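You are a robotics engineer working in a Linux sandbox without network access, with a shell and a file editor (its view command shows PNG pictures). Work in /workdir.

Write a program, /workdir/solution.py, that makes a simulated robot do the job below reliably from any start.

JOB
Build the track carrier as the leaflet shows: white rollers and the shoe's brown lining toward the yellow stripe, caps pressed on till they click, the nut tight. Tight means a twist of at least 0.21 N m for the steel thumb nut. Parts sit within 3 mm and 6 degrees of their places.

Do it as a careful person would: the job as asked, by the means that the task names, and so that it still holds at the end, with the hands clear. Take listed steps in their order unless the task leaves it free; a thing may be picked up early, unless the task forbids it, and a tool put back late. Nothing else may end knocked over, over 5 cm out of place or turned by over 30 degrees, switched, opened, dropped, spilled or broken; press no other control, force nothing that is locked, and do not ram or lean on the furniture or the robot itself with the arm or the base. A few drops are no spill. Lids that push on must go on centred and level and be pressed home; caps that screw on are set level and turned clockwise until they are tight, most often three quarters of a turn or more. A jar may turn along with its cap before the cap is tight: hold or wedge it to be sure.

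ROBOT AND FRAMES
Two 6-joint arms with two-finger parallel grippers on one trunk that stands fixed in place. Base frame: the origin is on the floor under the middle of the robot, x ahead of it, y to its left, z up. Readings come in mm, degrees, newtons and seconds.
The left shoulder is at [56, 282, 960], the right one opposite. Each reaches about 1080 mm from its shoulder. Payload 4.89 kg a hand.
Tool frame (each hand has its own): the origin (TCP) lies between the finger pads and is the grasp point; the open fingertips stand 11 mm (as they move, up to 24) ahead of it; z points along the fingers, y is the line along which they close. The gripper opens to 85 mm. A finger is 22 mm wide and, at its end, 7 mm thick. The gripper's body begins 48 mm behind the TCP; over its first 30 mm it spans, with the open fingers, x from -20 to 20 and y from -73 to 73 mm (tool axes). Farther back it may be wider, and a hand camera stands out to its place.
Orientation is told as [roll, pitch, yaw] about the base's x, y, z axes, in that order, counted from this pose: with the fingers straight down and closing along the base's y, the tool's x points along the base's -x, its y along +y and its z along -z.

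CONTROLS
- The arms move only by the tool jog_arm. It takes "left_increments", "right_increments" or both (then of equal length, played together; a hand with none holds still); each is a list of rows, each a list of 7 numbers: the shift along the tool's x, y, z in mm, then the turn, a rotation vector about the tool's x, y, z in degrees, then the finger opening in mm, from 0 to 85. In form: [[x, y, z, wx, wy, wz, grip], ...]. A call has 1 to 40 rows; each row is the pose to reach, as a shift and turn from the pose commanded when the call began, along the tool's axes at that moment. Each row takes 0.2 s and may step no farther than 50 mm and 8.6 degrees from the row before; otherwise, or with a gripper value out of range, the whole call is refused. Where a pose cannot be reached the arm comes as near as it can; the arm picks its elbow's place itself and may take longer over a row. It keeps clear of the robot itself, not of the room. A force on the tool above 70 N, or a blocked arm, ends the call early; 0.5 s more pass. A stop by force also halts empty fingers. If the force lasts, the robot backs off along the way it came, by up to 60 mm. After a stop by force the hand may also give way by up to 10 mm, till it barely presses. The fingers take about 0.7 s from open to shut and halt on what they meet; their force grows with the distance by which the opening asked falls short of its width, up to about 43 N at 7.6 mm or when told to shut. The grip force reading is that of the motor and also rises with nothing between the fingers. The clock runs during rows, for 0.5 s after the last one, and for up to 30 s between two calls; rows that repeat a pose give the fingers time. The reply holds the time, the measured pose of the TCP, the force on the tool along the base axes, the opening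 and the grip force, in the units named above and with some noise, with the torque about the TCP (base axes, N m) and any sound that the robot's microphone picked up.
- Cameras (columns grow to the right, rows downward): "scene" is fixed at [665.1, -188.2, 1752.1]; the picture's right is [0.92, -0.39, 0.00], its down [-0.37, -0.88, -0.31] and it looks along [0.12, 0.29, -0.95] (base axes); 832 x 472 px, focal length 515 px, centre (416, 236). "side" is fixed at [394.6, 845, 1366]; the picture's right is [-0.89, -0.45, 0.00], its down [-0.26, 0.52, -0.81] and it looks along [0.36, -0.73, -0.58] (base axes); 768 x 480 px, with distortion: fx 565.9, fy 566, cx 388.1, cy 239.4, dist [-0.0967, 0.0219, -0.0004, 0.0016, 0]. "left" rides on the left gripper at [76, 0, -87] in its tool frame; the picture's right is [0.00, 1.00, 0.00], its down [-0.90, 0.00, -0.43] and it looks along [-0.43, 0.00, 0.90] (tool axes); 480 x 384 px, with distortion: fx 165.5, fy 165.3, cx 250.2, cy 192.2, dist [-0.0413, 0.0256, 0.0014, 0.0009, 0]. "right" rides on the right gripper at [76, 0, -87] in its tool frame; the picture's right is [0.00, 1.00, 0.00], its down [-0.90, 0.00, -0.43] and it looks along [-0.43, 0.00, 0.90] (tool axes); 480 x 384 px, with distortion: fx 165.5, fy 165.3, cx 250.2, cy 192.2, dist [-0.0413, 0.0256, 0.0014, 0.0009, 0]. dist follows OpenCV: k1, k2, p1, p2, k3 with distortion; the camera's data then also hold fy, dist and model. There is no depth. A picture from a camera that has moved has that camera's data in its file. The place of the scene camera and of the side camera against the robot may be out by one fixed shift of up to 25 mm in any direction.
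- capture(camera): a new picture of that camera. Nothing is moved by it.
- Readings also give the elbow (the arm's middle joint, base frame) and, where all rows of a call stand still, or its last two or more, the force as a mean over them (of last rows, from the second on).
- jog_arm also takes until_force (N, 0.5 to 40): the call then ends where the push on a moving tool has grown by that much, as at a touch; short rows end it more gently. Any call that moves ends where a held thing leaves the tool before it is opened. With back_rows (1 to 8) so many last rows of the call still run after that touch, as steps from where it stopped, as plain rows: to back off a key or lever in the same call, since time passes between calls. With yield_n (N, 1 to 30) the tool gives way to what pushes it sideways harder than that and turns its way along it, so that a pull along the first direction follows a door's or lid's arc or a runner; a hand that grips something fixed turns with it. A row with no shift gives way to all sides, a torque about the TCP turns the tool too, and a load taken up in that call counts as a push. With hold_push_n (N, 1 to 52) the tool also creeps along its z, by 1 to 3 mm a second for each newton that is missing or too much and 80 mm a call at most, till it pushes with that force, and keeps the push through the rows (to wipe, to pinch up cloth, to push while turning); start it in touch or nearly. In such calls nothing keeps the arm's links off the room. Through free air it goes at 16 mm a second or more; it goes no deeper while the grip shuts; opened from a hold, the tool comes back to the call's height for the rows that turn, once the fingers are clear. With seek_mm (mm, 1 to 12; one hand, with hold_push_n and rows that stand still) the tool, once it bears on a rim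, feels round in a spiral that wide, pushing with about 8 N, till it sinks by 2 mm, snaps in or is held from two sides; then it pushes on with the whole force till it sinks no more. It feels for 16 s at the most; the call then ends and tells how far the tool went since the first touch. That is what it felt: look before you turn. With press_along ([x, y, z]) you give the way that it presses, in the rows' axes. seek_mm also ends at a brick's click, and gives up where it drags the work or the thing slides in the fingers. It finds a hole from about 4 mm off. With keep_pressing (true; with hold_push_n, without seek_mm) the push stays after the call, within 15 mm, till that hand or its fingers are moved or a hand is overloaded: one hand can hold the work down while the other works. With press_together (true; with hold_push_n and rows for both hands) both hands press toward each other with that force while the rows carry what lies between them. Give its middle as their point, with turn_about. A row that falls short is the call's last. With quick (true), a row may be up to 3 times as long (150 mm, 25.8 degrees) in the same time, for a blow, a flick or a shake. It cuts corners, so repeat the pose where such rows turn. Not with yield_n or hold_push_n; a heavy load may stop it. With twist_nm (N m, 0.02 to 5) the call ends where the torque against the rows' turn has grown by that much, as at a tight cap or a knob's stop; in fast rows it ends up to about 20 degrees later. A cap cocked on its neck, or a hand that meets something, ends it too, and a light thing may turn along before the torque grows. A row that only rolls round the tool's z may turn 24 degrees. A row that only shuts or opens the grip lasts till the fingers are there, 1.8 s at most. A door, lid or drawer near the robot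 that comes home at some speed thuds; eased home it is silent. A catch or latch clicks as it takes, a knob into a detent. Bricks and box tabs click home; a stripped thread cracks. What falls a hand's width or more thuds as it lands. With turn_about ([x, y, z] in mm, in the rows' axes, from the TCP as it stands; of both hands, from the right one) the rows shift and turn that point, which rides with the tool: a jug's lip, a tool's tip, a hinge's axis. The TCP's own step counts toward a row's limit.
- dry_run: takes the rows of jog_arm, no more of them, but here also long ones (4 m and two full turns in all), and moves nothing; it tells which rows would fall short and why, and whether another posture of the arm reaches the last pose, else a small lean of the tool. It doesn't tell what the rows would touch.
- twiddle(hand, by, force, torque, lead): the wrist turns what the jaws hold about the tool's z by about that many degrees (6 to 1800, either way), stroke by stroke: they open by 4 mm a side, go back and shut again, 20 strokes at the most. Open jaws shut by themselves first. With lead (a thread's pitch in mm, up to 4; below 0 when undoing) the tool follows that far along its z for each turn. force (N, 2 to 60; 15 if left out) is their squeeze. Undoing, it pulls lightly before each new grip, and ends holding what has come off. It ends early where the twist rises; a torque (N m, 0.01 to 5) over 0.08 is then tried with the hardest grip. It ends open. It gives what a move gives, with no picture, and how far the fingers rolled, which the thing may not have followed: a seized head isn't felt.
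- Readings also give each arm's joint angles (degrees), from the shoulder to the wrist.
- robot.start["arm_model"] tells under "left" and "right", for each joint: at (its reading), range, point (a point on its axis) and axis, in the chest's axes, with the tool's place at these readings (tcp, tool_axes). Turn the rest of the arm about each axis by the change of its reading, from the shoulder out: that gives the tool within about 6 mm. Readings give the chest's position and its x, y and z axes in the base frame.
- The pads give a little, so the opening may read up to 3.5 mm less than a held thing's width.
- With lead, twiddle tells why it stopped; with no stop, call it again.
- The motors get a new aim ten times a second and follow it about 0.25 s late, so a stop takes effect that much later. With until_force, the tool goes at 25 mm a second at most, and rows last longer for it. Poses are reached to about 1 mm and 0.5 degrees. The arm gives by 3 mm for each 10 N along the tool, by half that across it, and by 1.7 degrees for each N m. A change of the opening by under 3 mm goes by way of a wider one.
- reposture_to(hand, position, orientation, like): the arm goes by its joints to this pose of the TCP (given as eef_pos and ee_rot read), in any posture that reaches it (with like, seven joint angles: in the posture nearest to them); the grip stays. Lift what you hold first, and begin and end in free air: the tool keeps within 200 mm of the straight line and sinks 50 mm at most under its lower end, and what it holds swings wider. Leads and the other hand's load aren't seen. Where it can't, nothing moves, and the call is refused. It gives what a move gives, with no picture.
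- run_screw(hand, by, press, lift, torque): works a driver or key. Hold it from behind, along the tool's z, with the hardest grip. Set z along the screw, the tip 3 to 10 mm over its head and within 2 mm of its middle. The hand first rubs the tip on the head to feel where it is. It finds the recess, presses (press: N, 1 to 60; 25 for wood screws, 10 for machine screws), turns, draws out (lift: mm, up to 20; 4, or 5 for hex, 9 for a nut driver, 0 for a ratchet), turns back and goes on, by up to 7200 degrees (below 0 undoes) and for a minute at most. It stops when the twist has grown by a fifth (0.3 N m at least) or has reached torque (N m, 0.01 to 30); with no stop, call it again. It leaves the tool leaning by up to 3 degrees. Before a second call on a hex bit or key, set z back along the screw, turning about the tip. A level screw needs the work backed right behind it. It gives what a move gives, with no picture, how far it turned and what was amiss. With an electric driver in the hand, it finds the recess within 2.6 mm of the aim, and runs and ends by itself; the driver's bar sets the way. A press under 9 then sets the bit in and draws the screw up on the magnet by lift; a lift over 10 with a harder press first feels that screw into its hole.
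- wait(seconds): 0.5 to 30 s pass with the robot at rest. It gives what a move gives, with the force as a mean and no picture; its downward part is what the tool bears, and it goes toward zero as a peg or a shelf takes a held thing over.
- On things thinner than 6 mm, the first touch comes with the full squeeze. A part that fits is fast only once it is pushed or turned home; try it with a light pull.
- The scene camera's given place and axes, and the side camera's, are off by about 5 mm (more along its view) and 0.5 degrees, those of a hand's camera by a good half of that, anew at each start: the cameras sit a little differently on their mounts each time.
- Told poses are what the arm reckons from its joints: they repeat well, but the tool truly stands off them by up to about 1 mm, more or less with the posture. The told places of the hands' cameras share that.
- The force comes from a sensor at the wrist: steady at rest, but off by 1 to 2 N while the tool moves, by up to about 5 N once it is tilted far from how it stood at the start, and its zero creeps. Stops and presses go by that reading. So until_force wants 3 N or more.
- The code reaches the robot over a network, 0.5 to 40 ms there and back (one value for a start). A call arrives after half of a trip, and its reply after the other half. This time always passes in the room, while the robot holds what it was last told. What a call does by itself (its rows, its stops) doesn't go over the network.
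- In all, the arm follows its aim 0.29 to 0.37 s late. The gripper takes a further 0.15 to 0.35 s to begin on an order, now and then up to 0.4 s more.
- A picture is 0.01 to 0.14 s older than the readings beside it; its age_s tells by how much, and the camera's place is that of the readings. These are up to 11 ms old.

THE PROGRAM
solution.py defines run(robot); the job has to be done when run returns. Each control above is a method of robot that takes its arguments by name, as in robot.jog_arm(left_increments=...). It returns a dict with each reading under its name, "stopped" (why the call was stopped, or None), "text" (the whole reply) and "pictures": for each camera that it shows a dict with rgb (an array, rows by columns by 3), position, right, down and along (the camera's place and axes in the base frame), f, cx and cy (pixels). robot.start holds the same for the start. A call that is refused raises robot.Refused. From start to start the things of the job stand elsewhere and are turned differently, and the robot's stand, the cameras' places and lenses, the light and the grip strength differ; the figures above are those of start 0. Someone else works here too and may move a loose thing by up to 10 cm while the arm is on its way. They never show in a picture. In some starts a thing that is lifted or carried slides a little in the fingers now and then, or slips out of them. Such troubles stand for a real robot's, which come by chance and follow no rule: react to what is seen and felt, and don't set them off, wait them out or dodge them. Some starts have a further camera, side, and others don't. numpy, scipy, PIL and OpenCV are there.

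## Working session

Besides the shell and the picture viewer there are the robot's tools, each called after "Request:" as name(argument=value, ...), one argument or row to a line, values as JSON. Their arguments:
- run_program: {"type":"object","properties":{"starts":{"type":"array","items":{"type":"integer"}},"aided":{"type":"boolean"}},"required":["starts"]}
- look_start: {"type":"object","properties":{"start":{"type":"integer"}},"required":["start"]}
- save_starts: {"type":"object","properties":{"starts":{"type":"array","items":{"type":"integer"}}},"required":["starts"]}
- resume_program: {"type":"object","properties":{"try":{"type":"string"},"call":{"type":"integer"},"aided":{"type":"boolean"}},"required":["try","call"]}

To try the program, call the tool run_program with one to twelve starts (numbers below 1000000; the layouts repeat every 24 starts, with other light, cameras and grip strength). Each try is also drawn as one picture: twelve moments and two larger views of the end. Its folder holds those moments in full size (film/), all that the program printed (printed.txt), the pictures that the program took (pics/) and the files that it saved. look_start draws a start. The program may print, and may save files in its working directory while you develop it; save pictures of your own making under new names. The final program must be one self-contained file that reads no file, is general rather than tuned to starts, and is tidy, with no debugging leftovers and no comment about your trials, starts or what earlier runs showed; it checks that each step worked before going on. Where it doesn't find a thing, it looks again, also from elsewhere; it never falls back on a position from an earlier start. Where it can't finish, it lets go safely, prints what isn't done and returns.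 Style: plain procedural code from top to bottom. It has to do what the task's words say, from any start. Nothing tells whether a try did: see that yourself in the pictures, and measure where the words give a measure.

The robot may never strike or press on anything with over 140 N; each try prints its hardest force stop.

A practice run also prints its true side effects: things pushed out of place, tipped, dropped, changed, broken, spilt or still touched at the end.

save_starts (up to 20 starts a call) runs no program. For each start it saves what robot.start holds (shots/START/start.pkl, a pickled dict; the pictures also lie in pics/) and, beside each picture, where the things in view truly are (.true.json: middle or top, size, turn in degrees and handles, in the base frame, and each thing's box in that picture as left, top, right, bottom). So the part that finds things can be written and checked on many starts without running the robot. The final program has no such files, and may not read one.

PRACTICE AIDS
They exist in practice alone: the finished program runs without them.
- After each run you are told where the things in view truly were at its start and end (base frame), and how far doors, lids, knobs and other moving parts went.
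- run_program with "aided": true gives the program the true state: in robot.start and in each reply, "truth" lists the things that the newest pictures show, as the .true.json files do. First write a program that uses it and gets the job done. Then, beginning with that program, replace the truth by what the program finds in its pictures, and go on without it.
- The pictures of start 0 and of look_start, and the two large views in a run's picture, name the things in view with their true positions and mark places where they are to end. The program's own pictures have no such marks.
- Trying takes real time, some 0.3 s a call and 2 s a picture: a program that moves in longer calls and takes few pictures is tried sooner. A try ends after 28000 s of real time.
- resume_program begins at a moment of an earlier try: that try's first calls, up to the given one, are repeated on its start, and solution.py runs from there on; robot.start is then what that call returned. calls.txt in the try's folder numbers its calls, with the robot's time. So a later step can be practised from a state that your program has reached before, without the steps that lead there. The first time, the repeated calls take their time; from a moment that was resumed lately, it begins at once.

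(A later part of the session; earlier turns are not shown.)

```bash
cd /workdir/dev; cat p4_finding.py
```

```text
# ---------------------------------------------------------------- the map of the bench

CELL = 2.5
MAP_CORNER = np.array([500.0, -500.0])
MAP = np.stack(np.meshgrid(np.arange(500.0, 1180.0, CELL), np.arange(-500.0, 760.0, CELL), indexing="ij"), -1)
# What each part looks like from above: rings (colour, from radius, to radius, how much of the ring has that colour).
PATTERNS = {
    "grooved roller": [("orange", 8, 11, 1.0), ("orange", 16, 20, 0.0), ("plain", 15, 18, 1.0)],
    "white roller": [("white", 11, 14, 1.0), ("white", 11, 14, 1.0), ("white", 0, 7, 0.0), ("plain", 0, 9, 1.0)],
    "cap": [("crimson", 0, 7, 1.0), ("crimson", 20, 24, 0.0)],
    "spring": [("green", 0, 8, 1.0), ("green", 24, 28, 0.0)],
    "shoe": [("black", 0, 12, 1.0), ("black", 38, 50, 0.2), ("black", 60, 68, 0.0)],
    "nut": [("grey", 6, 11, 1.0), ("grey", 19, 24, 0.0), ("grey", 19, 24, 0.0), ("white", 0, 11, 0.0)],
}


def cell_of(points):
    index = np.rint((np.asarray(points)[..., :2] - MAP_CORNER) / CELL).astype(int)
    return tuple(np.moveaxis(np.clip(index, 0, np.array(MAP.shape[:2]) - 1), -1, 0))


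def named_colours(rgb):
    light = rgb.mean(-1)
    red, green, blue = np.moveaxis(rgb / (3 * light[..., None] + 1.0), -1, 0)
    warmth = red - blue
    hue = (green - blue) / np.maximum(warmth, 0.01)
    neutral = (np.abs(warmth + 0.01) < 0.055) & (np.abs(green - 0.333) < 0.025)
    return {"bench": (np.abs(warmth + 0.12) < 0.06) & (np.abs(green - 0.33) < 0.025) & (light > 55) & (light < 215),
            "orange": (warmth > 0.1) & (hue > 0.0) & (hue < 0.36), "crimson": (warmth > 0.16) & (hue < 0.0),
            "green": (green > 0.38) & (red < 0.31), "plain": (red < 0.44) & (green < 0.39), "black": light < 58,
            "white": neutral & (light > 150), "grey": neutral & (light > 50) & (light < 145)}


def from_above(view, z):
    """The cells of the map that the picture shows well, and their colours if it is laid onto the map at this height."""
    eye = camera(view)[0]
    seen = np.linalg.norm(MAP - eye[:2], axis=-1) < 1.35 * (eye[2] - z)
    points = np.column_stack([MAP[seen], np.full(seen.sum(), z)])
    pixels = np.zeros(MAP.shape)
    pixels[seen] = project(view, points)
    seen[seen] = in_sight(view, points)
    return seen, named_colours(sample(cv2.GaussianBlur(view["rgb"], (0, 0), 0.7), pixels))


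def colour_share(part, view):
    """For a cap or a spring: how much of it shows its colour in this view."""
    body = np.vstack([circle(None, 3.0, -share * PARTS[part["kind"]]["height"], 8)[1] for share in (0.15, 0.3)])
    colours = named_colours(sample(view["rgb"], project(view, part["place"] + body @ part["axes"].T)))
    return float(colours[PATTERNS[part["kind"]][0][0]].mean())


def look(hand):
    """Takes a picture, and keeps count of how often in a row each cell has shown something other than bare bench."""
    view = picture_from(hand)
    seen, colours = from_above(view, BENCH)
    state["covered"][seen] = np.where(colours["bench"][seen], 0, state["covered"][seen] + 1)
    return view


def bare_bench():
    return ndimage.binary_opening(state["covered"] < 2, np.ones((2, 2)))


def backdrop():
    """How far each cell lies inside what stands at the back of the bench, such as the leaflet; zero elsewhere."""
    covered = ~bare_bench() if state["deck"] is None else ~bare_bench() & ~over_plate(MAP, 6.0)
    covered = ndimage.maximum_filter(ndimage.minimum_filter(covered, 17), 17)
    labels, _ = ndimage.label(covered & (MAP[..., 0] > 945.0))
    return np.isin(labels, labels[-4][labels[-4] > 0]) * ndimage.distance_transform_edt(covered) * CELL


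def work_area():
    """The cells of the bench that lie within reach, in front of what stands at its back."""
    cells = np.argwhere(ndimage.binary_opening(bare_bench(), np.ones((16, 16))))[:, ::-1].astype(np.int32)
    area = np.zeros(MAP.shape[:2], np.uint8)
    if len(cells):
        cv2.fillConvexPoly(area, cv2.convexHull(cells), 1)
    span = np.minimum(*(np.linalg.norm(MAP - shoulder[:2], axis=-1) for shoulder in SHOULDER.values()))
    return ndimage.binary_erosion((area > 0) & (backdrop() == 0) & (span < 1045.0), iterations=3)


def likeness(kind, colours):
    """How much the surroundings of each cell look like a part of this kind, from 0 to 1."""
    score = np.ones(MAP.shape[:2], np.float32)
    for colour, inner, outer, share in PATTERNS[kind]:
        steps = np.arange(-int(outer / CELL), int(outer / CELL) + 1) * CELL
        distance = np.hypot(*np.meshgrid(steps, steps))
        ring = ((distance >= inner) & (distance <= outer)).astype(np.float32)
        found = cv2.filter2D(colours[colour].astype(np.float32), -1, ring / ring.sum())
        score *= np.minimum(found / share, 1.0) if share else 1.0 - found
    return score


def spot_parts(views, kinds):
    """The places that look like parts in these views, the likeliest first."""
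    maps = [from_above(view, BENCH + 15.0) for view in views]
    count = sum(ndimage.minimum_filter(seen, 9).astype(float) for seen, _ in maps)
    area = work_area()
    found = []
    for kind in kinds:
        total = sum(ndimage.maximum_filter(likeness(kind, colours) * seen, 5) * ndimage.minimum_filter(seen, 9)
                    for seen, colours in maps)
        score = ndimage.gaussian_filter(total / np.maximum(count, 1.0), 1.2)
        peaks = (score == ndimage.maximum_filter(score, 15 if kind != "shoe" else 41)) & (score > 0.15) & area
        found += [{"kind": kind, "place": np.array([*place, BENCH + 8.0]), "likeness": float(value)}
                  for place, value in zip(MAP[peaks], score[peaks])]
    return sorted(found, key=lambda thing: -thing["likeness"])


# ---------------------------------------------------------------- room for the hand

SEAT = {"grooved roller": 2.8, "white roller": 2.8, "cap": 19.3, "spring": 0.0, "shoe": 24.0, "nut": 38.0}
STEPS = ([("grooved roller", spot) for spot in FAR_AXLES] + [("white roller", spot) for spot in STRIPE_AXLES]
         + [("cap", spot) for spot in FAR_AXLES + STRIPE_AXLES] + [("spring", spot) for spot in GUIDE_PINS]
         + [("shoe", STUD), ("nut", STUD)])


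def in_deck_frame(points):
    place, axes = deck_frame(state["deck"])
    return (points[..., :2] - place[:2]) @ axes[:2, :2]


def over_plate(points, margin=0.0):
    return (np.abs(in_deck_frame(points)) < np.add(PLATE, margin)).all(-1)


def mounted_parts(points, margin=0.0):
    """For each part that is on the deck: which of these points of the deck's frame lie over it, and its top's height."""
    return [((np.abs(points - [0.0, -LINING / 2]) < np.add([52.0, 16.0], margin)).all(-1) if kind == "shoe"
             else np.linalg.norm(points - spot, axis=-1) < PARTS[kind]["width"] / 2 + margin, SEAT[kind] + PARTS[kind]["height"])
            for kind, spot in state["done"]]


def heights(part=None, pin=None, widths=(3, 7)):
    """How high things stand on the map, leaving out a part or a pin: widened to a few cells, and to more."""
    covered = ~bare_bench()
    tops = BENCH + 8.0 * covered + np.minimum(1.75 * backdrop(), 270.0)
    own = np.zeros_like(covered)
    if part is not None:
        local = np.abs((MAP - part["place"][:2]) @ turn(UP, bearing(part["axes"][:, 0]))[:2, :2])
        own = ((local < [57.0, 23.0]).all(-1) if part["kind"] == "shoe"
               else np.linalg.norm(local, axis=-1) < np.hypot(PARTS[part["kind"]]["width"] / 2, 9.0) + 2.0)
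        tops[own] = np.minimum(tops[own], foot(part))
    for thing in state["loose"]:
        if thing["likeness"] > 0.35 and (part is None or np.linalg.norm((thing["place"] - part["place"])[:2]) > 15.0):
            radius = 58.0 if thing["kind"] == "shoe" else PARTS[thing["kind"]]["width"] / 2 + 3.0
            near = covered & (np.linalg.norm(MAP - thing["place"][:2], axis=-1) < radius) & ~own
            tops[near] = np.maximum(tops[near], BENCH + 8.0 + PARTS[thing["kind"]]["height"])
    if state["deck"] is not None:
        cells = in_deck_frame(MAP)
        blocks = [(over_plate(MAP), 0.0)] + mounted_parts(cells)
        blocks += [(np.linalg.norm(cells - spot, axis=-1) < 6.0, height) for spot, height in PIN_HEIGHT.items() if spot != pin]
        for block, height in blocks:
            tops[block] = np.maximum(tops[block], PLATE_TOP + height)
    return [ndimage.maximum_filter(tops, size) for size in widths]


def foot(part):
    return part["place"][2] - underside(part["kind"], part["axes"][:, 2])


def hand_points(width, opening):
    """Points on the fingers as they close from this opening to this width, on the gripper's body and on its camera."""
    fingers = [(x, side * (opening / 2 + out), fingertip(width) - back) for x in (-11, -4, 4, 11) for side in (-1, 1)
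               for back, out in ((0, 1), (0, 7), (9, 11), (11, 2), (20, 5), (20, 17), (36, 14), (36, 30))]
    links = [(x, y, -48.0) for x in (-20, 20) for y in np.linspace(-73, 73, 15)]
    body = [(45 * np.cos(a), 45 * np.sin(a), z) for a in np.linspace(0, 2 * np.pi, 24) for z in (-78, -100, -125, -150, -180)]
    lens = [(x, y, z) for x, z in ((60, -66), (78, -72), (98, -84), (100, -110)) for y in (-24, -12, 0, 12, 24)]
    return np.array(fingers + links + body + lens, float)


def intrusions(pose, points, maps):
    """How deep the hand would stand in things, on each of the maps; below zero it is clear."""
    points = points @ tool_axes(*pose[3:]).T + pose[:3]
    return [float(np.max(tops[cell_of(points)] - points[:, 2])) for tops in maps]


# ---------------------------------------------------------------- looking round

# Each place for a look over the bench is (x, y, lean).
SURVEY = {"right": [(700, -290, 0), (840, -310, 0), (950, -290, 20), (950, -40, 20), (840, -70, 0), (700, -40, 0)],
          "left": [(700, 470, 0), (840, 500, 0), (950, 470, 20), (950, 210, 20), (840, 180, 0), (700, 210, 0)]}


def view_of(hand, point, yaw, outward=0.0, sideways=0.0, lean=None, height=832.0, grip=None):
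    """Takes a picture of a point along a ray that slopes outward and sideways by these angles."""
    make_room_for(hand)
    for slope in range(0, 31, 5) if lean is None else [lean]:
        offset = tool_axes(yaw, slope) @ CAMERA_PLACE
        ray = np.tan(np.radians(max(outward, slope))) * level(yaw) + np.tan(np.radians(sideways)) * level(yaw + 90) - UP
        pose = np.array([*(point - ray * (height + offset[2] - point[2]) - offset), yaw, slope, 0.0])
        if reachable(hand, pose):
            break
    pose, maps, points = pulled_in(hand, pose), heights(), hand_points(0.0, OPEN)
    while intrusions(pose, points, maps)[1] > -2.0 and pose[2] < 950.0:
        pose = pulled_in(hand, shifted(pose, 8.0 * UP))
    travel(hand, pose, grip)
    return look(hand)


def measure_camera(hand):
    """Measures how the hand's camera sits, over another background if the pads do not show well."""
    make_room_for(hand)
    for x, y, lean in SURVEY[hand]:
        views = []
        for opening in (30.0, OPEN):
            move(hand, pulled_in(hand, np.array([x, y, 930.0, 0.0, lean, 0.0])), grip=opening, hold=4)
            views.append(picture_from(hand))
        if mount_from_fingers(hand, views) > 0.45:
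            return


def survey():
    """Looks over the whole bench, each time from other places, and notes the deck and what may be parts."""
    dx, dy, yaw = [(0, 0, 0), (-50, 60, 20), (-20, -60, -20)][state["surveys"] % 3]
    state["surveys"] += 1
    views = []
    for hand in ("right", "left"):
        make_room_for(hand)
        for x, y, lean in SURVEY[hand]:
            travel(hand, pulled_in(hand, np.array([x + dx, y + dy, 930.0, yaw, lean, 0.0])), grip=OPEN)
            views.append(look(hand))
    deck, match = spot_deck(views)
    if match > 0.4:
        state["deck"] = deck
    state["loose"] = off_the_deck(spot_parts(views, list(PARTS)))
    return match > 0.4


def off_the_deck(things):
    """Marks down the things that may just be the deck's own pins, or parts that are on them already."""
    for thing in things if state["deck"] is not None else []:
        taken = [spot for kind, spot in state["done"] if kind == thing["kind"]] + list(PIN_HEIGHT) * (thing["kind"] == "nut")
        if any(np.linalg.norm((on_deck(spot) - thing["place"])[:2]) < 32.0 for spot in taken):
            thing["likeness"] *= 0.33
    return things


def measure_deck():
    """Looks at the deck from all round, which gives its pose and the left camera's exact place."""
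    middle = on_deck(STUD)
    views = [view_of("left", middle, heading("left", middle) + yaw, outward, lean=lean, height=845.0, grip=opening)
             for yaw, outward, lean, opening in ((-130, 20, None, OPEN), (-60, 20, None, 30.0), (0, 40, 25.0, 30.0),
                                                 (60, 20, None, OPEN), (130, 20, None, OPEN))]
    return follow_deck(views[-1]) is not None and mount_from_deck("left", views) > 0.5


def bulk(kind, middle, yaw):
    """Balls that cover an upright part."""
    radius = np.hypot(PARTS[kind]["width"], PARTS[kind]["height"]) / 2
    return [(middle + x * level(yaw), radius) for x in (np.linspace(-40.0, 40.0, 7) if kind == "shoe" else [0.0])]


def follow_deck(view, hidden=()):
    """Brings the deck's pose up to date from a view of it. Returns how far it has moved, or None if it is not seen."""
    shoe = bulk("shoe", on_deck(STUD, SEAT["shoe"] + 7.0), state["deck"][3]) * (("shoe", STUD) in state["done"])
    view = dict(view, hidden=[*hidden, *shoe])
    deck, match = fit_deck(view, state["deck"], 0.0)
    for other, other_match in (fit_deck(view, deck, 45.0), spot_deck([view])):
        if other_match > match + 0.05:
            deck, match = other, other_match
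    if match < 0.33:
        return None
    moved = np.linalg.norm((deck - state["deck"])[:2]) + 1.5 * abs(wrap(deck[3] - state["deck"][3]))
    state["deck"] = deck
    return moved


def supports_at(point):
    """The heights of the surfaces on which a part at this point may stand."""
    ring = bare_bench()[cell_of(point + circle(None, 27.0, 0.0, 36)[1])].mean()
    supports = [BENCH] * bool(ring > 0.15) + [BENCH + 8.0] * bool(ring < 0.8)
    if over_plate(point, 5.0):
        supports = supports[:-1] + [PLATE_TOP]
        supports += [PLATE_TOP + SEAT[kind] + PARTS[kind]["height"] for kind, spot in state["done"] if kind not in ("cap", "spring")
                     and np.linalg.norm((point - on_deck(spot))[:2]) < (55.0 if kind == "shoe" else 24.0)]
    return supports


def forget(point):
    state["loose"] = [thing for thing in state["loose"] if np.linalg.norm((thing["place"] - point)[:2]) > 18.0]


def remember(kind, point):
    forget(point)
    state["loose"].append({"kind": kind, "place": np.array(point), "likeness": 1.1})


def lies_free(part):
    """Whether the part lies clear of those that are on the deck already, and so is not one of them."""
    mounted = mounted_parts(in_deck_frame(part["place"]), 5.0)
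    return not any(over and part["place"][2] < PLATE_TOP + top + 3.0 for over, top in mounted)


def examine(thing):
    """Looks at a thing from three sides. Returns the part that fits it best, or None if there is none or it is gone."""
    kind, point = thing["kind"], thing["place"]
    spans = {hand: np.linalg.norm((point - SHOULDER[hand])[:2]) for hand in SHOULDER}
    hand = "left" if spans["left"] < max(spans["right"], 950.0) else "right"
    yaw = heading(hand, point)
    state["loose"] = [other for other in state["loose"] if other is not thing]
    views = [view_of(hand, point, yaw, 0.0, 40.0, grip=OPEN)]
    near = [(seen["likeness"] - np.linalg.norm(seen["place"] - point) / 300.0, seen["place"])
            for seen in off_the_deck(spot_parts(views, [kind]))]
    score, nearest = max(near, key=lambda seen: seen[0], default=(0.0, point))
    point = nearest if score > 0.25 else point
    views += [view_of(hand, point, yaw, outward, sideways) for outward, sideways in ((33.0, 0.0), (0.0, -40.0))]
    near = [seen for seen in spot_parts(views, [kind]) if np.linalg.norm((seen["place"] - point)[:2]) < 25.0]
    if not near:
        return None
    part = recognise(kind, views, near[0]["place"], supports_at(near[0]["place"]))
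    return part if lies_free(part) else None


def search_deck(kind):
    """Tries a part's outline all over the deck, where it may not stand out by its colour. Returns the part, or None."""
    middle = on_deck(STUD)
    views = [view_of("left", middle, heading("left", middle) + yaw, 15.0, height=860.0, grip=OPEN) for yaw in (-90, 0, 90)]
    points = [on_deck(spot) for spot in itertools.product(range(-105, 106, 30), range(-45, 46, 30))]
    parts = [recognise(kind, views, point, supports_at(point)) for point in points]
    return max((part for part in parts if part["match"] > 0.42 and lies_free(part)), key=lambda part: part["match"], default=None)


def find(kind):
    """Finds a loose part of this kind, first any that lies on the deck.

    Where it finds none, it looks over the bench again; in the end it takes the best of the doubtful ones.
    """
    best = {"match": 0.0}
    for least, trust in ((0.4, 1.0), (0.25, 1.0), (0.15, 0.9), (0.15, 0.7)):
        things = [thing for thing in state["loose"] if thing["kind"] == kind and thing["likeness"] > least]
        things.sort(key=lambda thing: -thing["likeness"] * (1 + over_plate(thing["place"], 20.0)))
        for part in filter(None, itertools.chain(map(examine, things[:6]), map(search_deck, [kind] * (kind == "nut")))):
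            best = max(best, part, key=lambda part: part["match"])
            if best["match"] > LEAST_MATCH[kind]:
                break
        if best["match"] > trust * LEAST_MATCH[kind]:
            remember(kind, best["place"])
            return best
        survey()
    return None
```

```bash
cd /workdir/dev; cat p5_planning.py
```

```text
# ---------------------------------------------------------------- choosing a grasp
# A grasp holds the hand, its pose when it takes the part, the part's place in the tool's frame (offset),
# and the yaw and lean with which the part is to be put on or down.

LEANS = (-56.0, 32.0)
PAD_ABOVE_FOOT = {"grooved roller": 2.0, "white roller": 2.0, "cap": 1.8, "spring": 7.0, "shoe": 2.0, "nut": 3.0}
BLOCKED = 100.0


def lengthwise(part):
    return bearing(part["axes"][:, 0 if part["kind"] == "shoe" else 2])


def slant(part, yaw):
    """The lean that would set the tool along the part's axis."""
    axis = np.cross(part["axes"][:, 0], level(yaw + 90.0)) if part["kind"] == "shoe" else part["axes"][:, 2]
    angle = np.degrees(np.arctan2(-axis @ level(yaw), axis[2]))
    return float(angle) if part["kind"] in ONE_WAY_UP else float(wrap(2 * angle) / 2)


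def pad_depth(kind, lean):
    """How far the pads' lowest corner lies below the TCP."""
    return 11.0 * abs(np.sin(np.radians(lean))) + fingertip(PARTS[kind]["width"]) * np.cos(np.radians(lean))


def place_in_hand(kind, lean, part_slant, rise_above_pads, put_lean):
    """Where the pads get most of a part: its offset, the length that they hold, and its height when let go."""
    model, xs = PARTS[kind], np.arange(-12.0, 12.1, 0.5)
    sin, cos = np.sin(np.radians([lean, put_lean, lean - part_slant])), np.cos(np.radians([lean, put_lean, lean - part_slant]))
    zs = (pad_depth(kind, lean) - rise_above_pads - xs * sin[0]) / cos[0]
    along = np.arange(-model["height"] / 2, 3.0 if kind == "nut" else model["height"] / 2, 0.25)
    grip = np.clip((11.0 - np.abs(xs[:, None] + along * sin[2])) / 5.0, 0.0, 1.0)
    held = 0.25 * (grip * (zs[:, None] + along * cos[2] < fingertip(model["width"]) - 0.3)).sum(1)
    put_slant = np.radians(part_slant + put_lean - lean)
    resting = underside(kind, [np.sin(put_slant), 0.0, np.cos(put_slant)])
    height = np.maximum(pad_depth(kind, put_lean) + 1.2 - xs * sin[1] - zs * cos[1], resting)
    best = np.argmax(held - 0.7 * (height - resting) - 0.1 * np.abs(xs))
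    return np.array([xs[best], 0.0, zs[best]]), held[best], height[best]


def pose_holding(point, offset, yaw, lean):
    return np.array([*(point - tool_axes(yaw, lean) @ offset), yaw, lean, 0.0])


def pose_cost(hand, pose, points, maps):
    """How awkward a pose is; BLOCKED or more where the hand would meet something, infinite where it cannot get there."""
    if not (reachable(hand, pose) and reachable(hand, at_height(pose, TRAVEL))):
        return np.inf
    close, wide = intrusions(pose, points, maps)
    hindered = sum(np.abs(pose - other).max() < 20.0 for other in state["hindered"])
    return ((BLOCKED + 10.0 * close) * (close > -0.2) + 1.5 * np.clip(wide + 0.5, 0.0, 8.0) + 35.0 * hindered
            + 3.0 * ((pose[3] - heading(hand, pose)) / 90.0) ** 2)


def yaws_for(hand, point, only=None, period=360.0):
    """The yaws that the wrist can take over a point: all of them, or those that repeat a given one."""
    way = heading(hand, point)
    yaws = way + np.arange(-150.0, 151.0, 12.0) if only is None else only + period * np.arange(-4, 5)
    return [yaw for yaw in yaws if abs(yaw - way) < 160.0]


def grip_yaws(hand, part, askew, endwise):
    """The yaws at which the fingers can close on a part: each with its angle off square, and the width that they meet."""
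    kind, model = part["kind"], PARTS[part["kind"]]
    if kind != "shoe" and abs(tilt(part["axes"]) - 90.0) > 89.0:
        return [(yaw, 0.0, model["width"]) for yaw in yaws_for(hand, part["place"])]
    ways = [(lengthwise(part), model["width"])]
    if endwise and kind != "shoe" and abs(tilt(part["axes"]) - 90.0) < 15.0:
        ways.append((lengthwise(part) + 90.0, model["height"]))
    return [(yaw, abs(off), width) for square, width in ways for off in askew
            for yaw in yaws_for(hand, part["place"], square + off, 180.0)]


def ways_to_take(hand, part, leans, put_leans, askew=(0.0,), cramped=False):
    """The grasps that this hand can make, each with its cost. In a cramped place it may grip high up, off the middle or endwise."""
    kind = part["kind"]
    maps = heights(part, widths=(1, 5) if cramped else (3, 7))
    lowest = foot(part) + (PAD_ABOVE_FOOT[kind] if tilt(part["axes"]) < 1.0 else 1.5)
    floors = [lowest] + [BENCH + 9.2] * bool(lowest < BENCH + 9.0) + [lowest + 4.0, lowest + 9.0] * cramped
    slides = [0.0] + ([-40.0, -20.0, 20.0, 40.0] if kind == "shoe" else [-6.0, 6.0]) * cramped
    for (yaw, off, width), lean, floor in itertools.product(grip_yaws(hand, part, askew, cramped), leans, floors):
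        opening = min(OPEN, width + (7.0 if cramped else 11.0) + off * (0.8 if kind == "shoe" else 0.3))
        points = hand_points(width, opening)
        along = (part["axes"][:, 0] if kind == "shoe" else level(yaw)) @ tool_axes(yaw, lean)
        endwise = width != PARTS[kind]["width"]
        part_slant = 90.0 if endwise else slant(part, yaw)
        for (put_lean, extra), slide in itertools.product([(lean, 70.0)] if endwise else put_leans(lean, part_slant), slides):
            offset, held, height = place_in_hand(kind, lean, part_slant, part["place"][2] - floor, put_lean)
            offset += slide * along
            if kind == "shoe":
                offset[1] += LINING / 2 * part["axes"][:, 1] @ level(yaw + 90.0)
            pose = pose_holding(part["place"], offset, yaw, lean)
            cost = pose_cost(hand, pose, points, maps) if held > 3.0 else np.inf
            if np.isfinite(cost) and (kind == "shoe" or slide == 0.0 or abs(offset[0]) < 8.5):
                cost += extra + 0.6 * off + 4.0 * max(0.0, 9.0 - held) + 0.05 * abs(lean) + 15.0 * abs(slide) / max(*slides, 1.0)
                yield {"hand": hand, "kind": kind, "pose": pose, "offset": offset, "width": width, "opening": opening,
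                       "height": height, "put_lean": put_lean, "part_yaw": lengthwise(part) - yaw, "cost": cost}


def way_onto_deck(grasp, spot, maps):
    """The cost and the yaw of the best pose in which this grasp puts the part on its pin."""
    kind, width = grasp["kind"], PARTS[grasp["kind"]]["width"]
    point = on_deck(spot, SEAT[kind] + PARTS[kind]["height"] / 2)
    only = state["deck"][3] - 180.0 * np.round(grasp["part_yaw"] / 180.0) if kind == "shoe" else None
    points = hand_points(width, width + 9.0)
    return min(((pose_cost("left", pose_holding(point, grasp["offset"], yaw, grasp["put_lean"]), points, maps), yaw)
                for yaw in yaws_for("left", point, only)), default=(np.inf, 0.0))


def mounting_leans(kind):
    return [0.0] if kind == "nut" else [0.0, 5.0, 10.0, 15.0, 20.0, 25.0, -10.0, -20.0]


def room_on_deck(kind, spot):
    """Whether the left hand can get at this pin with a part of this kind, where the deck now lies."""
    maps = heights(pin=spot)
    for lean, part_yaw in itertools.product(mounting_leans(kind), (0.0, 180.0)):
        offset = place_in_hand(kind, lean, 0.0, PARTS[kind]["height"] / 2 - PAD_ABOVE_FOOT[kind], lean)[0]
        if way_onto_deck({"kind": kind, "offset": offset, "put_lean": lean, "part_yaw": part_yaw}, spot, maps)[0] < BLOCKED:
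            return True
    return False


def plan_mounting(part, spot):
    """The best grasp with which the left hand takes an upright part and puts it on its pin, or None."""
    if tilt(part["axes"]) > 1.0:
        return None
    maps, best, onto = heights(pin=spot), None, {}
    for grasp in ways_to_take("left", part, mounting_leans(part["kind"]), lambda lean, _: [(lean, 0.25 * abs(lean))]):
        key = (grasp["put_lean"], *np.round(grasp["offset"]))
        onto[key] = onto.get(key) or way_onto_deck(grasp, spot, maps)
        grasp["cost"] += onto[key][0]
        grasp["put_yaw"] = onto[key][1]
        if grasp["cost"] < (best["cost"] if best else BLOCKED):
            best = grasp
    return best


def free_places(kind, part=None):
    """Clear places on the bench that the left hand reaches with its fingers straight down, each with its cost."""
    room = ndimage.distance_transform_edt(bare_bench() & work_area() & (heights(part)[0] < BENCH + 9.0)) * CELL
    need = 62.0 if kind == "shoe" else PARTS[kind]["width"] / 2 + 22.0
    span = np.linalg.norm(MAP - SHOULDER["left"][:2], axis=-1)
    merit = np.where((room > 0.8 * need) & (span < 880.0), np.minimum(room - need, 25.0) - np.maximum(span - 780.0, 0.0) / 8, -np.inf)
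    places = []
    while np.isfinite(merit.max()) and len(places) < 16:
        cell = np.unravel_index(merit.argmax(), merit.shape)
        places.append((np.array([*MAP[cell], BENCH]), 0.4 * (25.0 - merit[cell])))
        merit[np.linalg.norm(MAP - MAP[cell], axis=-1) < 70.0] = -np.inf
    return places


def way_onto_bench(grasp, places, maps):
    """The cost, the yaw and the place of the best pose in which this grasp puts the part down."""
    hand, width = grasp["hand"], grasp["width"]
    points, ways = hand_points(width, width + 11.0), [(np.inf, 0.0, UP)]
    for place, cost in places:
        for yaw in yaws_for(hand, place)[::2]:
            pose = pose_holding(place + grasp["height"] * UP, grasp["offset"], yaw, grasp["put_lean"])
            reversed_shoe = grasp["kind"] == "shoe" and abs(wrap(yaw + grasp["part_yaw"] - state["deck"][3])) > 110.0
            ways.append((cost + pose_cost(hand, pose, points, maps) + 30.0 * reversed_shoe
                         + np.linalg.norm((place - grasp["pose"][:3])[:2]) / 60.0, yaw, place))
    return min(ways, key=lambda way: way[0])


def righting_leans(lean, part_slant):
    """The leans with which a part may be put down, each with a cost for what it leaves undone."""
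    if abs(part_slant) > 135.0:
        wanted = [(lean - 90.0, 0.0), (lean + 90.0, 0.0)]
    else:
        wanted = [(lean - part_slant, 0.0)]
    wanted += [(lean, 70.0)] * bool(abs(part_slant) > 80.0)
    within = [(float(np.clip(ideal, *LEANS)), ideal, cost) for ideal, cost in wanted]
    return [(put, cost + 0.7 * abs(put - ideal) + 0.05 * abs(put)) for put, ideal, cost in within if abs(put - ideal) < 14.0]


def plan_moving(part, cramped):
    """The best grasp with which either hand puts the part down at a clear place, turned upright or halfway there."""
    grasps = [grasp for hand in SHOULDER for grasp in ways_to_take(
        hand, part, np.arange(LEANS[0], LEANS[1] + 1.0, 8.0), righting_leans, (0.0, -12.0, 12.0, -25.0, 25.0), cramped)]
    places, maps, best = free_places(part["kind"], part), heights(part), None
    for hand in SHOULDER:
        tried = []
        for grasp in sorted((grasp for grasp in grasps if grasp["hand"] == hand), key=lambda grasp: grasp["cost"]):
            if len(tried) == 5 or (best and grasp["cost"] > best["cost"]):
                break
            if all(abs(grasp["put_lean"] - other) > 3.0 for other in tried):
                tried.append(grasp["put_lean"])
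                cost, grasp["put_yaw"], grasp["place"] = way_onto_bench(grasp, places, maps)
                grasp["cost"] += cost
                if grasp["cost"] < (best["cost"] if best else BLOCKED * (4.0 if cramped else 1.0)):
                    best = grasp
    return best


def plan_pulling():
    """A pose in which a hand grips the stud, and the shift that draws the deck over clear bench toward the left arm."""
    stud = on_deck(STUD, PIN_HEIGHT[STUD] - 5.0)
    inward = bearing(SHOULDER["left"] - stud)
    beside = ~over_plate(MAP, 10.0) & ~bare_bench()
    shifts = [22.0 * level(inward + off) for off in (0, 20, -20, 40, -40, 60, -60)]
    shift = min(shifts, key=lambda shift: np.sum(beside & over_plate(MAP - shift[:2])))
    maps, points = heights(pin=STUD), hand_points(8.0, 24.0)
    poses = [(hand, pose_holding(stud, [0.0, 0.0, pad_depth("cap", lean) - 5.0], yaw, lean))
             for hand in SHOULDER for yaw in yaws_for(hand, stud) for lean in (0.0, 10.0, 20.0, 30.0)]
    cost, hand, pose = min(((pose_cost(hand, pose, points, maps) + 0.3 * pose[4], hand, pose) for hand, pose in poses
                            if reachable(hand, shifted(pose, shift))), key=lambda way: way[0], default=(np.inf, None, None))
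    return (hand, pose, shift) if cost < BLOCKED else None
```

```bash
cd /workdir/dev; cat p6_handling.py
```

```text
# ---------------------------------------------------------------- handling the parts

# How far above its seat a part may stop and be on its pin all the same; caps and the nut go home later.
SLACK = {"grooved roller": 8.0, "white roller": 8.0, "cap": 4.0, "spring": 8.0, "shoe": 8.0, "nut": 9.6}
THREAD_PITCH = 1.25
# Twists in N m: the nut is run down to the first; it counts as tight if it then bears one of the others.
SNUG, TIGHT = 0.25, (0.31, 0.26, 0.23)


def holding(grasp):
    """Whether the fingers stand as far apart as the part is wide; a shoe may also be held askew or on edge."""
    opening = reading(grasp["hand"], "opening")
    return 11.0 < opening < 38.0 if grasp["kind"] == "shoe" else abs(opening - grasp["width"]) < 2.6


def let_go(hand, opening):
    move(hand, grip=opening, hold=1)
    state["held"] = None
    rise(hand)


def told_error(view):
    """How far the tool's place in the pictures lies from the place that the arm reads."""
    return view["tcp"] - view["pose"][:3]


def reach_down(hand, pose, opening):
    """Comes down from above with open fingers, feeling its way over the last stretch. Tells whether it got there."""
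    stopped = travel(hand, shifted(pose, 26.0 * UP), grip=opening) or move(hand, pose, step=5.0, until_force=6.0)
    if stopped and np.linalg.norm((measured(hand) - pose)[:3]) > 2.5:
        rise(hand)
        return False
    return True


def pick_up(part, grasp, exactly):
    """Takes the part and lifts it. Where it matters exactly how it is held, a last look comes first."""
    hand, (yaw, lean) = grasp["hand"], grasp["pose"][3:5]
    make_room_for(hand)
    place = part["place"]
    if exactly:
        view = view_of(hand, place, yaw, lean, lean=lean, grip=grasp["opening"])
        again = fit_part(part["kind"], [view], place, part["axes"], [3, 3, 0, 0, 0, 2 * (part["kind"] == "shoe")])
        if again["match"] < 0.8 * LEAST_MATCH[part["kind"]] or np.linalg.norm(again["place"] - place) > 4.0:
            return False
        place = again["place"] - told_error(view)
    if not reach_down(hand, pose_holding(place, grasp["offset"], yaw, lean), grasp["opening"]):
        state["hindered"].append(grasp["pose"])
        return False
    move(hand, grip=0.0)
    if not holding(grasp):
        let_go(hand, max(grasp["opening"], min(OPEN, reading(hand, "opening") + 8.0)))
        return False
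    grasp["offset"][[0, 2]] = ((place - reading(hand, "eef_pos")) @ tool_axes(yaw, lean))[[0, 2]]
    state["held"] = grasp
    forget(place)
    rise(hand)
    return True


def put_down(grasp):
    """Sets the held part down on the bench, tipping a shoe that stands on edge. Tells whether it was still in the hand."""
    hand = grasp["hand"]
    pose = pose_holding(grasp["place"] + grasp["height"] * UP, grasp["offset"], grasp["put_yaw"], grasp["put_lean"])
    if grasp["kind"] == "shoe" and reading(hand, "opening") < 24.0:
        pose += [0.0, 0.0, 12.0, 0.0, 0.0, 40.0]
    if holding(grasp):
        travel(hand, shifted(pose, 14.0 * UP))
    arrived = holding(grasp)
    if arrived:
        move(hand, shifted(pose, -1.0 * UP), step=2.5, until_force=4.0)
        remember(grasp["kind"], grasp["place"] + 8.0 * UP)
    let_go(hand, grasp["width"] + 12.0)
    return arrived


def set_aside(grasp):
    """Puts a part that could not go on back on the bench, at a clear place or else where it came from."""
    cost, grasp["put_yaw"], grasp["place"] = way_onto_bench(grasp, free_places(grasp["kind"]), heights())
    if not np.isfinite(cost):
        grasp["put_yaw"] = grasp["pose"][3]
        grasp["place"] = grasp["pose"][:3] + tool_axes(*grasp["pose"][3:]) @ grasp["offset"] - grasp["height"] * UP
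    put_down(grasp)


def pull_deck():
    """Draws the deck a little nearer by its stud. Tells whether a hand could get at it."""
    plan = plan_pulling()
    if plan is None:
        return False
    hand, pose, shift = plan
    make_room_for(hand)
    if reach_down(hand, pose, 24.0):
        move(hand, grip=0.0)
        move(hand, shifted(pose, shift), step=4.0, until_force=20.0)
        let_go(hand, 24.0)
    return look_at_deck(STUD, heading("left", pose)) is not None


def press(newtons, rows, *goals, **options):
    """Presses straight down with the left hand."""
    down = [float(v) for v in tool_axes(*state["left"]["pose"][3:]).T @ -UP]
    return move("left", *goals, hold=rows, hold_push_n=newtons, press_along=down, **options)


def slid_down(grasp, view):
    """How far the held part has slid down between the fingers, as this view shows it."""
    place = view["tcp"] + view["axes"] @ grasp["offset"]
    axes = turn(UP, view["pose"][3] + 180.0 * np.round(grasp["part_yaw"] / 180.0))
    fits = [fit_part(grasp["kind"], [view], place - drop * UP, axes, [0.1, 0.1, 3, 0, 0, 0]) for drop in (0.0, 4.0, 8.0)]
    slid = place[2] - max(fits, key=lambda fit: fit["match"])["place"][2]
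    return slid if slid > 3.0 else 0.0


def line_up(grasp, spot):
    """Looks at the deck and at the held part. Returns the pose that seats the part on its pin, or None."""
    kind, lean = grasp["kind"], grasp["put_lean"]
    for _ in range(3):
        if not holding(grasp):
            return None
        view = view_of("left", on_deck(STUD), grasp["put_yaw"], lean + 10.0, lean=lean, height=TRAVEL)
        held = bulk(kind, view["tcp"] + view["axes"] @ grasp["offset"], view["pose"][3])
        moved = follow_deck(view, held) if holding(grasp) else None
        if moved is None:
            return None
        if moved > 4.0 or kind == "shoe":
            cost, grasp["put_yaw"] = way_onto_deck(grasp, spot, heights(pin=spot))
            if cost >= BLOCKED:
                return None
        if moved <= 4.0:
            point = on_deck(spot, SEAT[kind] + PARTS[kind]["height"] / 2 + slid_down(grasp, view)) - told_error(view)
            return pose_holding(point, grasp["offset"], grasp["put_yaw"], lean)
    return None


def slide_on(grasp, seated, spot):
    """Lowers the part onto its pin, feeling for it where it bears on a rim. Tells whether it went all the way."""
    kind, clicks = grasp["kind"], state["clicks"]
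    pin_top = shifted(seated, (PIN_HEIGHT[spot] - SEAT[kind]) * UP)

    def above_seat():
        return reading("left", "eef_pos")[2] - seated[2]

    def home():
        return above_seat() < SLACK[kind] or state["clicks"] > clicks

    travel("left", shifted(pin_top, 8.0 * UP))
    if not holding(grasp):
        return False
    way = [shifted(pin_top, 4.0 * UP), shifted(seated, -5.0 * UP)]
    for _ in range(3):
        touched = move("left", *way, step=2.5, until_force=7.0) or above_seat() > -2.5
        if not touched or not holding(grasp):
            return False
        stuck_at = above_seat()
        if not home():
            press(8.0, 4)
        if not home() and above_seat() > stuck_at - 2.0:
            press(8.0, 3, seek_mm=3.0)
        if home():
            return True
        way = [at_height(state["left"]["pose"], seated[2] - 5.0)]
    return False


def put_on(grasp, spot):
    """Puts the held part on its pin, pressing a cap till it clicks. Tells whether it left the hand over the pin."""
    kind, clicks = grasp["kind"], state["clicks"]
    for _ in range(2):
        seated = line_up(grasp, spot)
        if seated is None:
            break
        if slide_on(grasp, seated, spot) or not holding(grasp):
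            for newtons in (16.0, 21.0) if kind == "cap" else ():
                if state["clicks"] == clicks and holding(grasp):
                    press(newtons, 6)
            let_go("left", grasp["width"] + 9.0)
            return True
        rise("left")
    set_aside(grasp)
    return False


def look_at_deck(spot, yaw):
    """A slanting view of a pin with the deck's pose brought up to date, from other sides if need be; or None."""
    for off in (0.0, 50.0, -50.0):
        view = view_of("left", on_deck(np.array(spot) * 0.75), yaw + off, 28.0, height=TRAVEL, grip=OPEN)
        if follow_deck(view) is not None:
            return view
    return None


def height_on_pin(kind, spot, view):
    """How far above its seat a part of this kind shows on this pin; infinite where there is none."""
    if view is None:
        return np.inf
    seat, axes = on_deck(spot, SEAT[kind] + PARTS[kind]["height"] / 2), deck_frame(state["deck"])[1]
    fits = [fit_part(kind, [view], seat + lift * UP, axes, [0.1, 0.1, 2, 0, 0, 0]) for lift in (0.0, 4.0, 8.0)]
    part = max(fits, key=lambda fit: fit["match"])
    there = max(colour_share(fit, view) for fit in fits) > 0.4 if kind in ("cap", "spring") else part["match"] > 0.33
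    return part["place"][2] - seat[2] if there else np.inf


def press_cap_home(grasp, spot, view):
    """Presses a cap that lies on its axle with the shut fingertips. Tells whether it bore the push."""
    lean = grasp["put_lean"]
    top = on_deck(spot, SEAT["cap"] + PARTS["cap"]["height"]) - told_error(view)
    pose = pose_holding(top, [9.0 * np.sign(lean), 0.0, fingertip(0.0)], grasp["put_yaw"], lean)
    travel("left", shifted(pose, 14.0 * UP), grip=0.0)
    move("left", shifted(pose, -3.0 * UP), step=2.5, until_force=7.0)
    press(24.0, 10)
    borne = reading("left", "ft_force")[2] > 18.0
    rise("left")
    return borne


def bears_twist(torque):
    """Turns the nut on with the hardest grip, till it bears this twist. A push keeps the deck still, if the grip can spare it."""
    move("left", grip=0.0)
    push = float(np.clip(0.4 * (reading("left", "gripper_force") - 20.0), 0.0, 10.0))
    turns = [state["left"]["pose"] - [0.0, 0.0, 0.0, degrees, 0.0, 0.0] for degrees in range(3, 25, 3)]
    stopped = move("left", *turns, twist_nm=torque, **({"hold_push_n": push} if push > 1.0 else {}))
    return "torque" in (stopped or "")


def tighten_nut(grasp, view):
    """Runs the nut down the stud and tightens it. Tells whether it then bears the twist asked for."""
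    point = on_deck(STUD, SEAT["nut"] + PARTS["nut"]["height"] / 2 + 4.0) - told_error(view)
    pose = pose_holding(point, grasp["offset"] * [0, 0, 1], heading("left", point), 0.0)
    if not reach_down("left", pose, grasp["opening"]):
        return False
    move("left", grip=PARTS["nut"]["width"] - 4.0)
    tight = False
    if holding(grasp):
        for _ in range(4):
            reply = act("twiddle", hand="left", by=1080.0, force=15.0, torque=SNUG, lead=THREAD_PITCH)
            state["left"].update(pose=pose, grip=float(reading("left", "opening")))
            state["left"]["pose"] = measured("left")
            if reply["stopped"]:
                break
            move("left", at_height(state["left"]["pose"], pose[2]))
        tight = any(bears_twist(torque) for torque in TIGHT)
    let_go("left", grasp["opening"])
    return tight


def make_fast(grasp, spot, clicks):
    """Looks whether the part is on its pin, finishes what a cap or the nut still needs, and looks whether it sits."""
    kind, fast = grasp["kind"], grasp["kind"] not in ONE_WAY_UP or state["clicks"] > clicks
    for off in (0.0, 40.0, -40.0, 0.0):
        view = look_at_deck(spot, grasp["put_yaw"] + off)
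        height = height_on_pin(kind, spot, view)
        if fast and height < (11.0 if kind == "spring" else 3.0):
            return True
        if kind in ONE_WAY_UP and height < 14.0:
            fast = press_cap_home(grasp, spot, view) if kind == "cap" else tighten_nut(grasp, view)
    return False


def fit_on(kind, spot):
    """One step of the leaflet: finds a part, brings it within reach and upright, and puts it on."""
    shuffles = 0
    for _ in range(14):
        part = find(kind)
        if part is None:
            return False
        grasp, clicks = plan_mounting(part, spot), state["clicks"]
        if grasp is not None:
            if pick_up(part, grasp, exactly=True):
                if put_on(grasp, spot) and make_fast(grasp, spot, clicks):
                    return True
                survey()
        elif shuffles == 2 or not room_on_deck(kind, spot):
            shuffles = 0
            if not pull_deck():
                survey()
        else:
            grasp = plan_moving(part, cramped=False) or plan_moving(part, cramped=True)
            if grasp is None:
                forget(part["place"])
            elif pick_up(part, grasp, exactly=False):
                shuffles += tilt(part["axes"]) < 1.0
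                if not put_down(grasp):
                    survey()
    return False


def build():
    for hand in SHOULDER:
        measure_camera(hand)
    if any(survey() and measure_deck() for _ in range(3)):
        for kind, spot in STEPS:
            if not fit_on(kind, spot):
                return
            state["done"].append((kind, spot))


def run(robot):
    state.update(robot=robot, reply=robot.start, deck=None, loose=[], done=[], held=None, hindered=[], surveys=0, clicks=0,
                 covered=np.full(MAP.shape[:2], 2))
    for hand in SHOULDER:
        state[hand] = {"grip": OPEN, "mount": np.zeros(6)}
        state[hand]["pose"] = measured(hand)
    try:
        build()
    except robot.Refused as refusal:
        print("A move was refused:", refusal)
        if state["held"] is not None:
            set_aside(state["held"])
    for kind, spot in STEPS[len(state["done"]):]:
        print("Not done:", kind, "at", spot)
    for hand in SHOULDER:
        park(hand)
```

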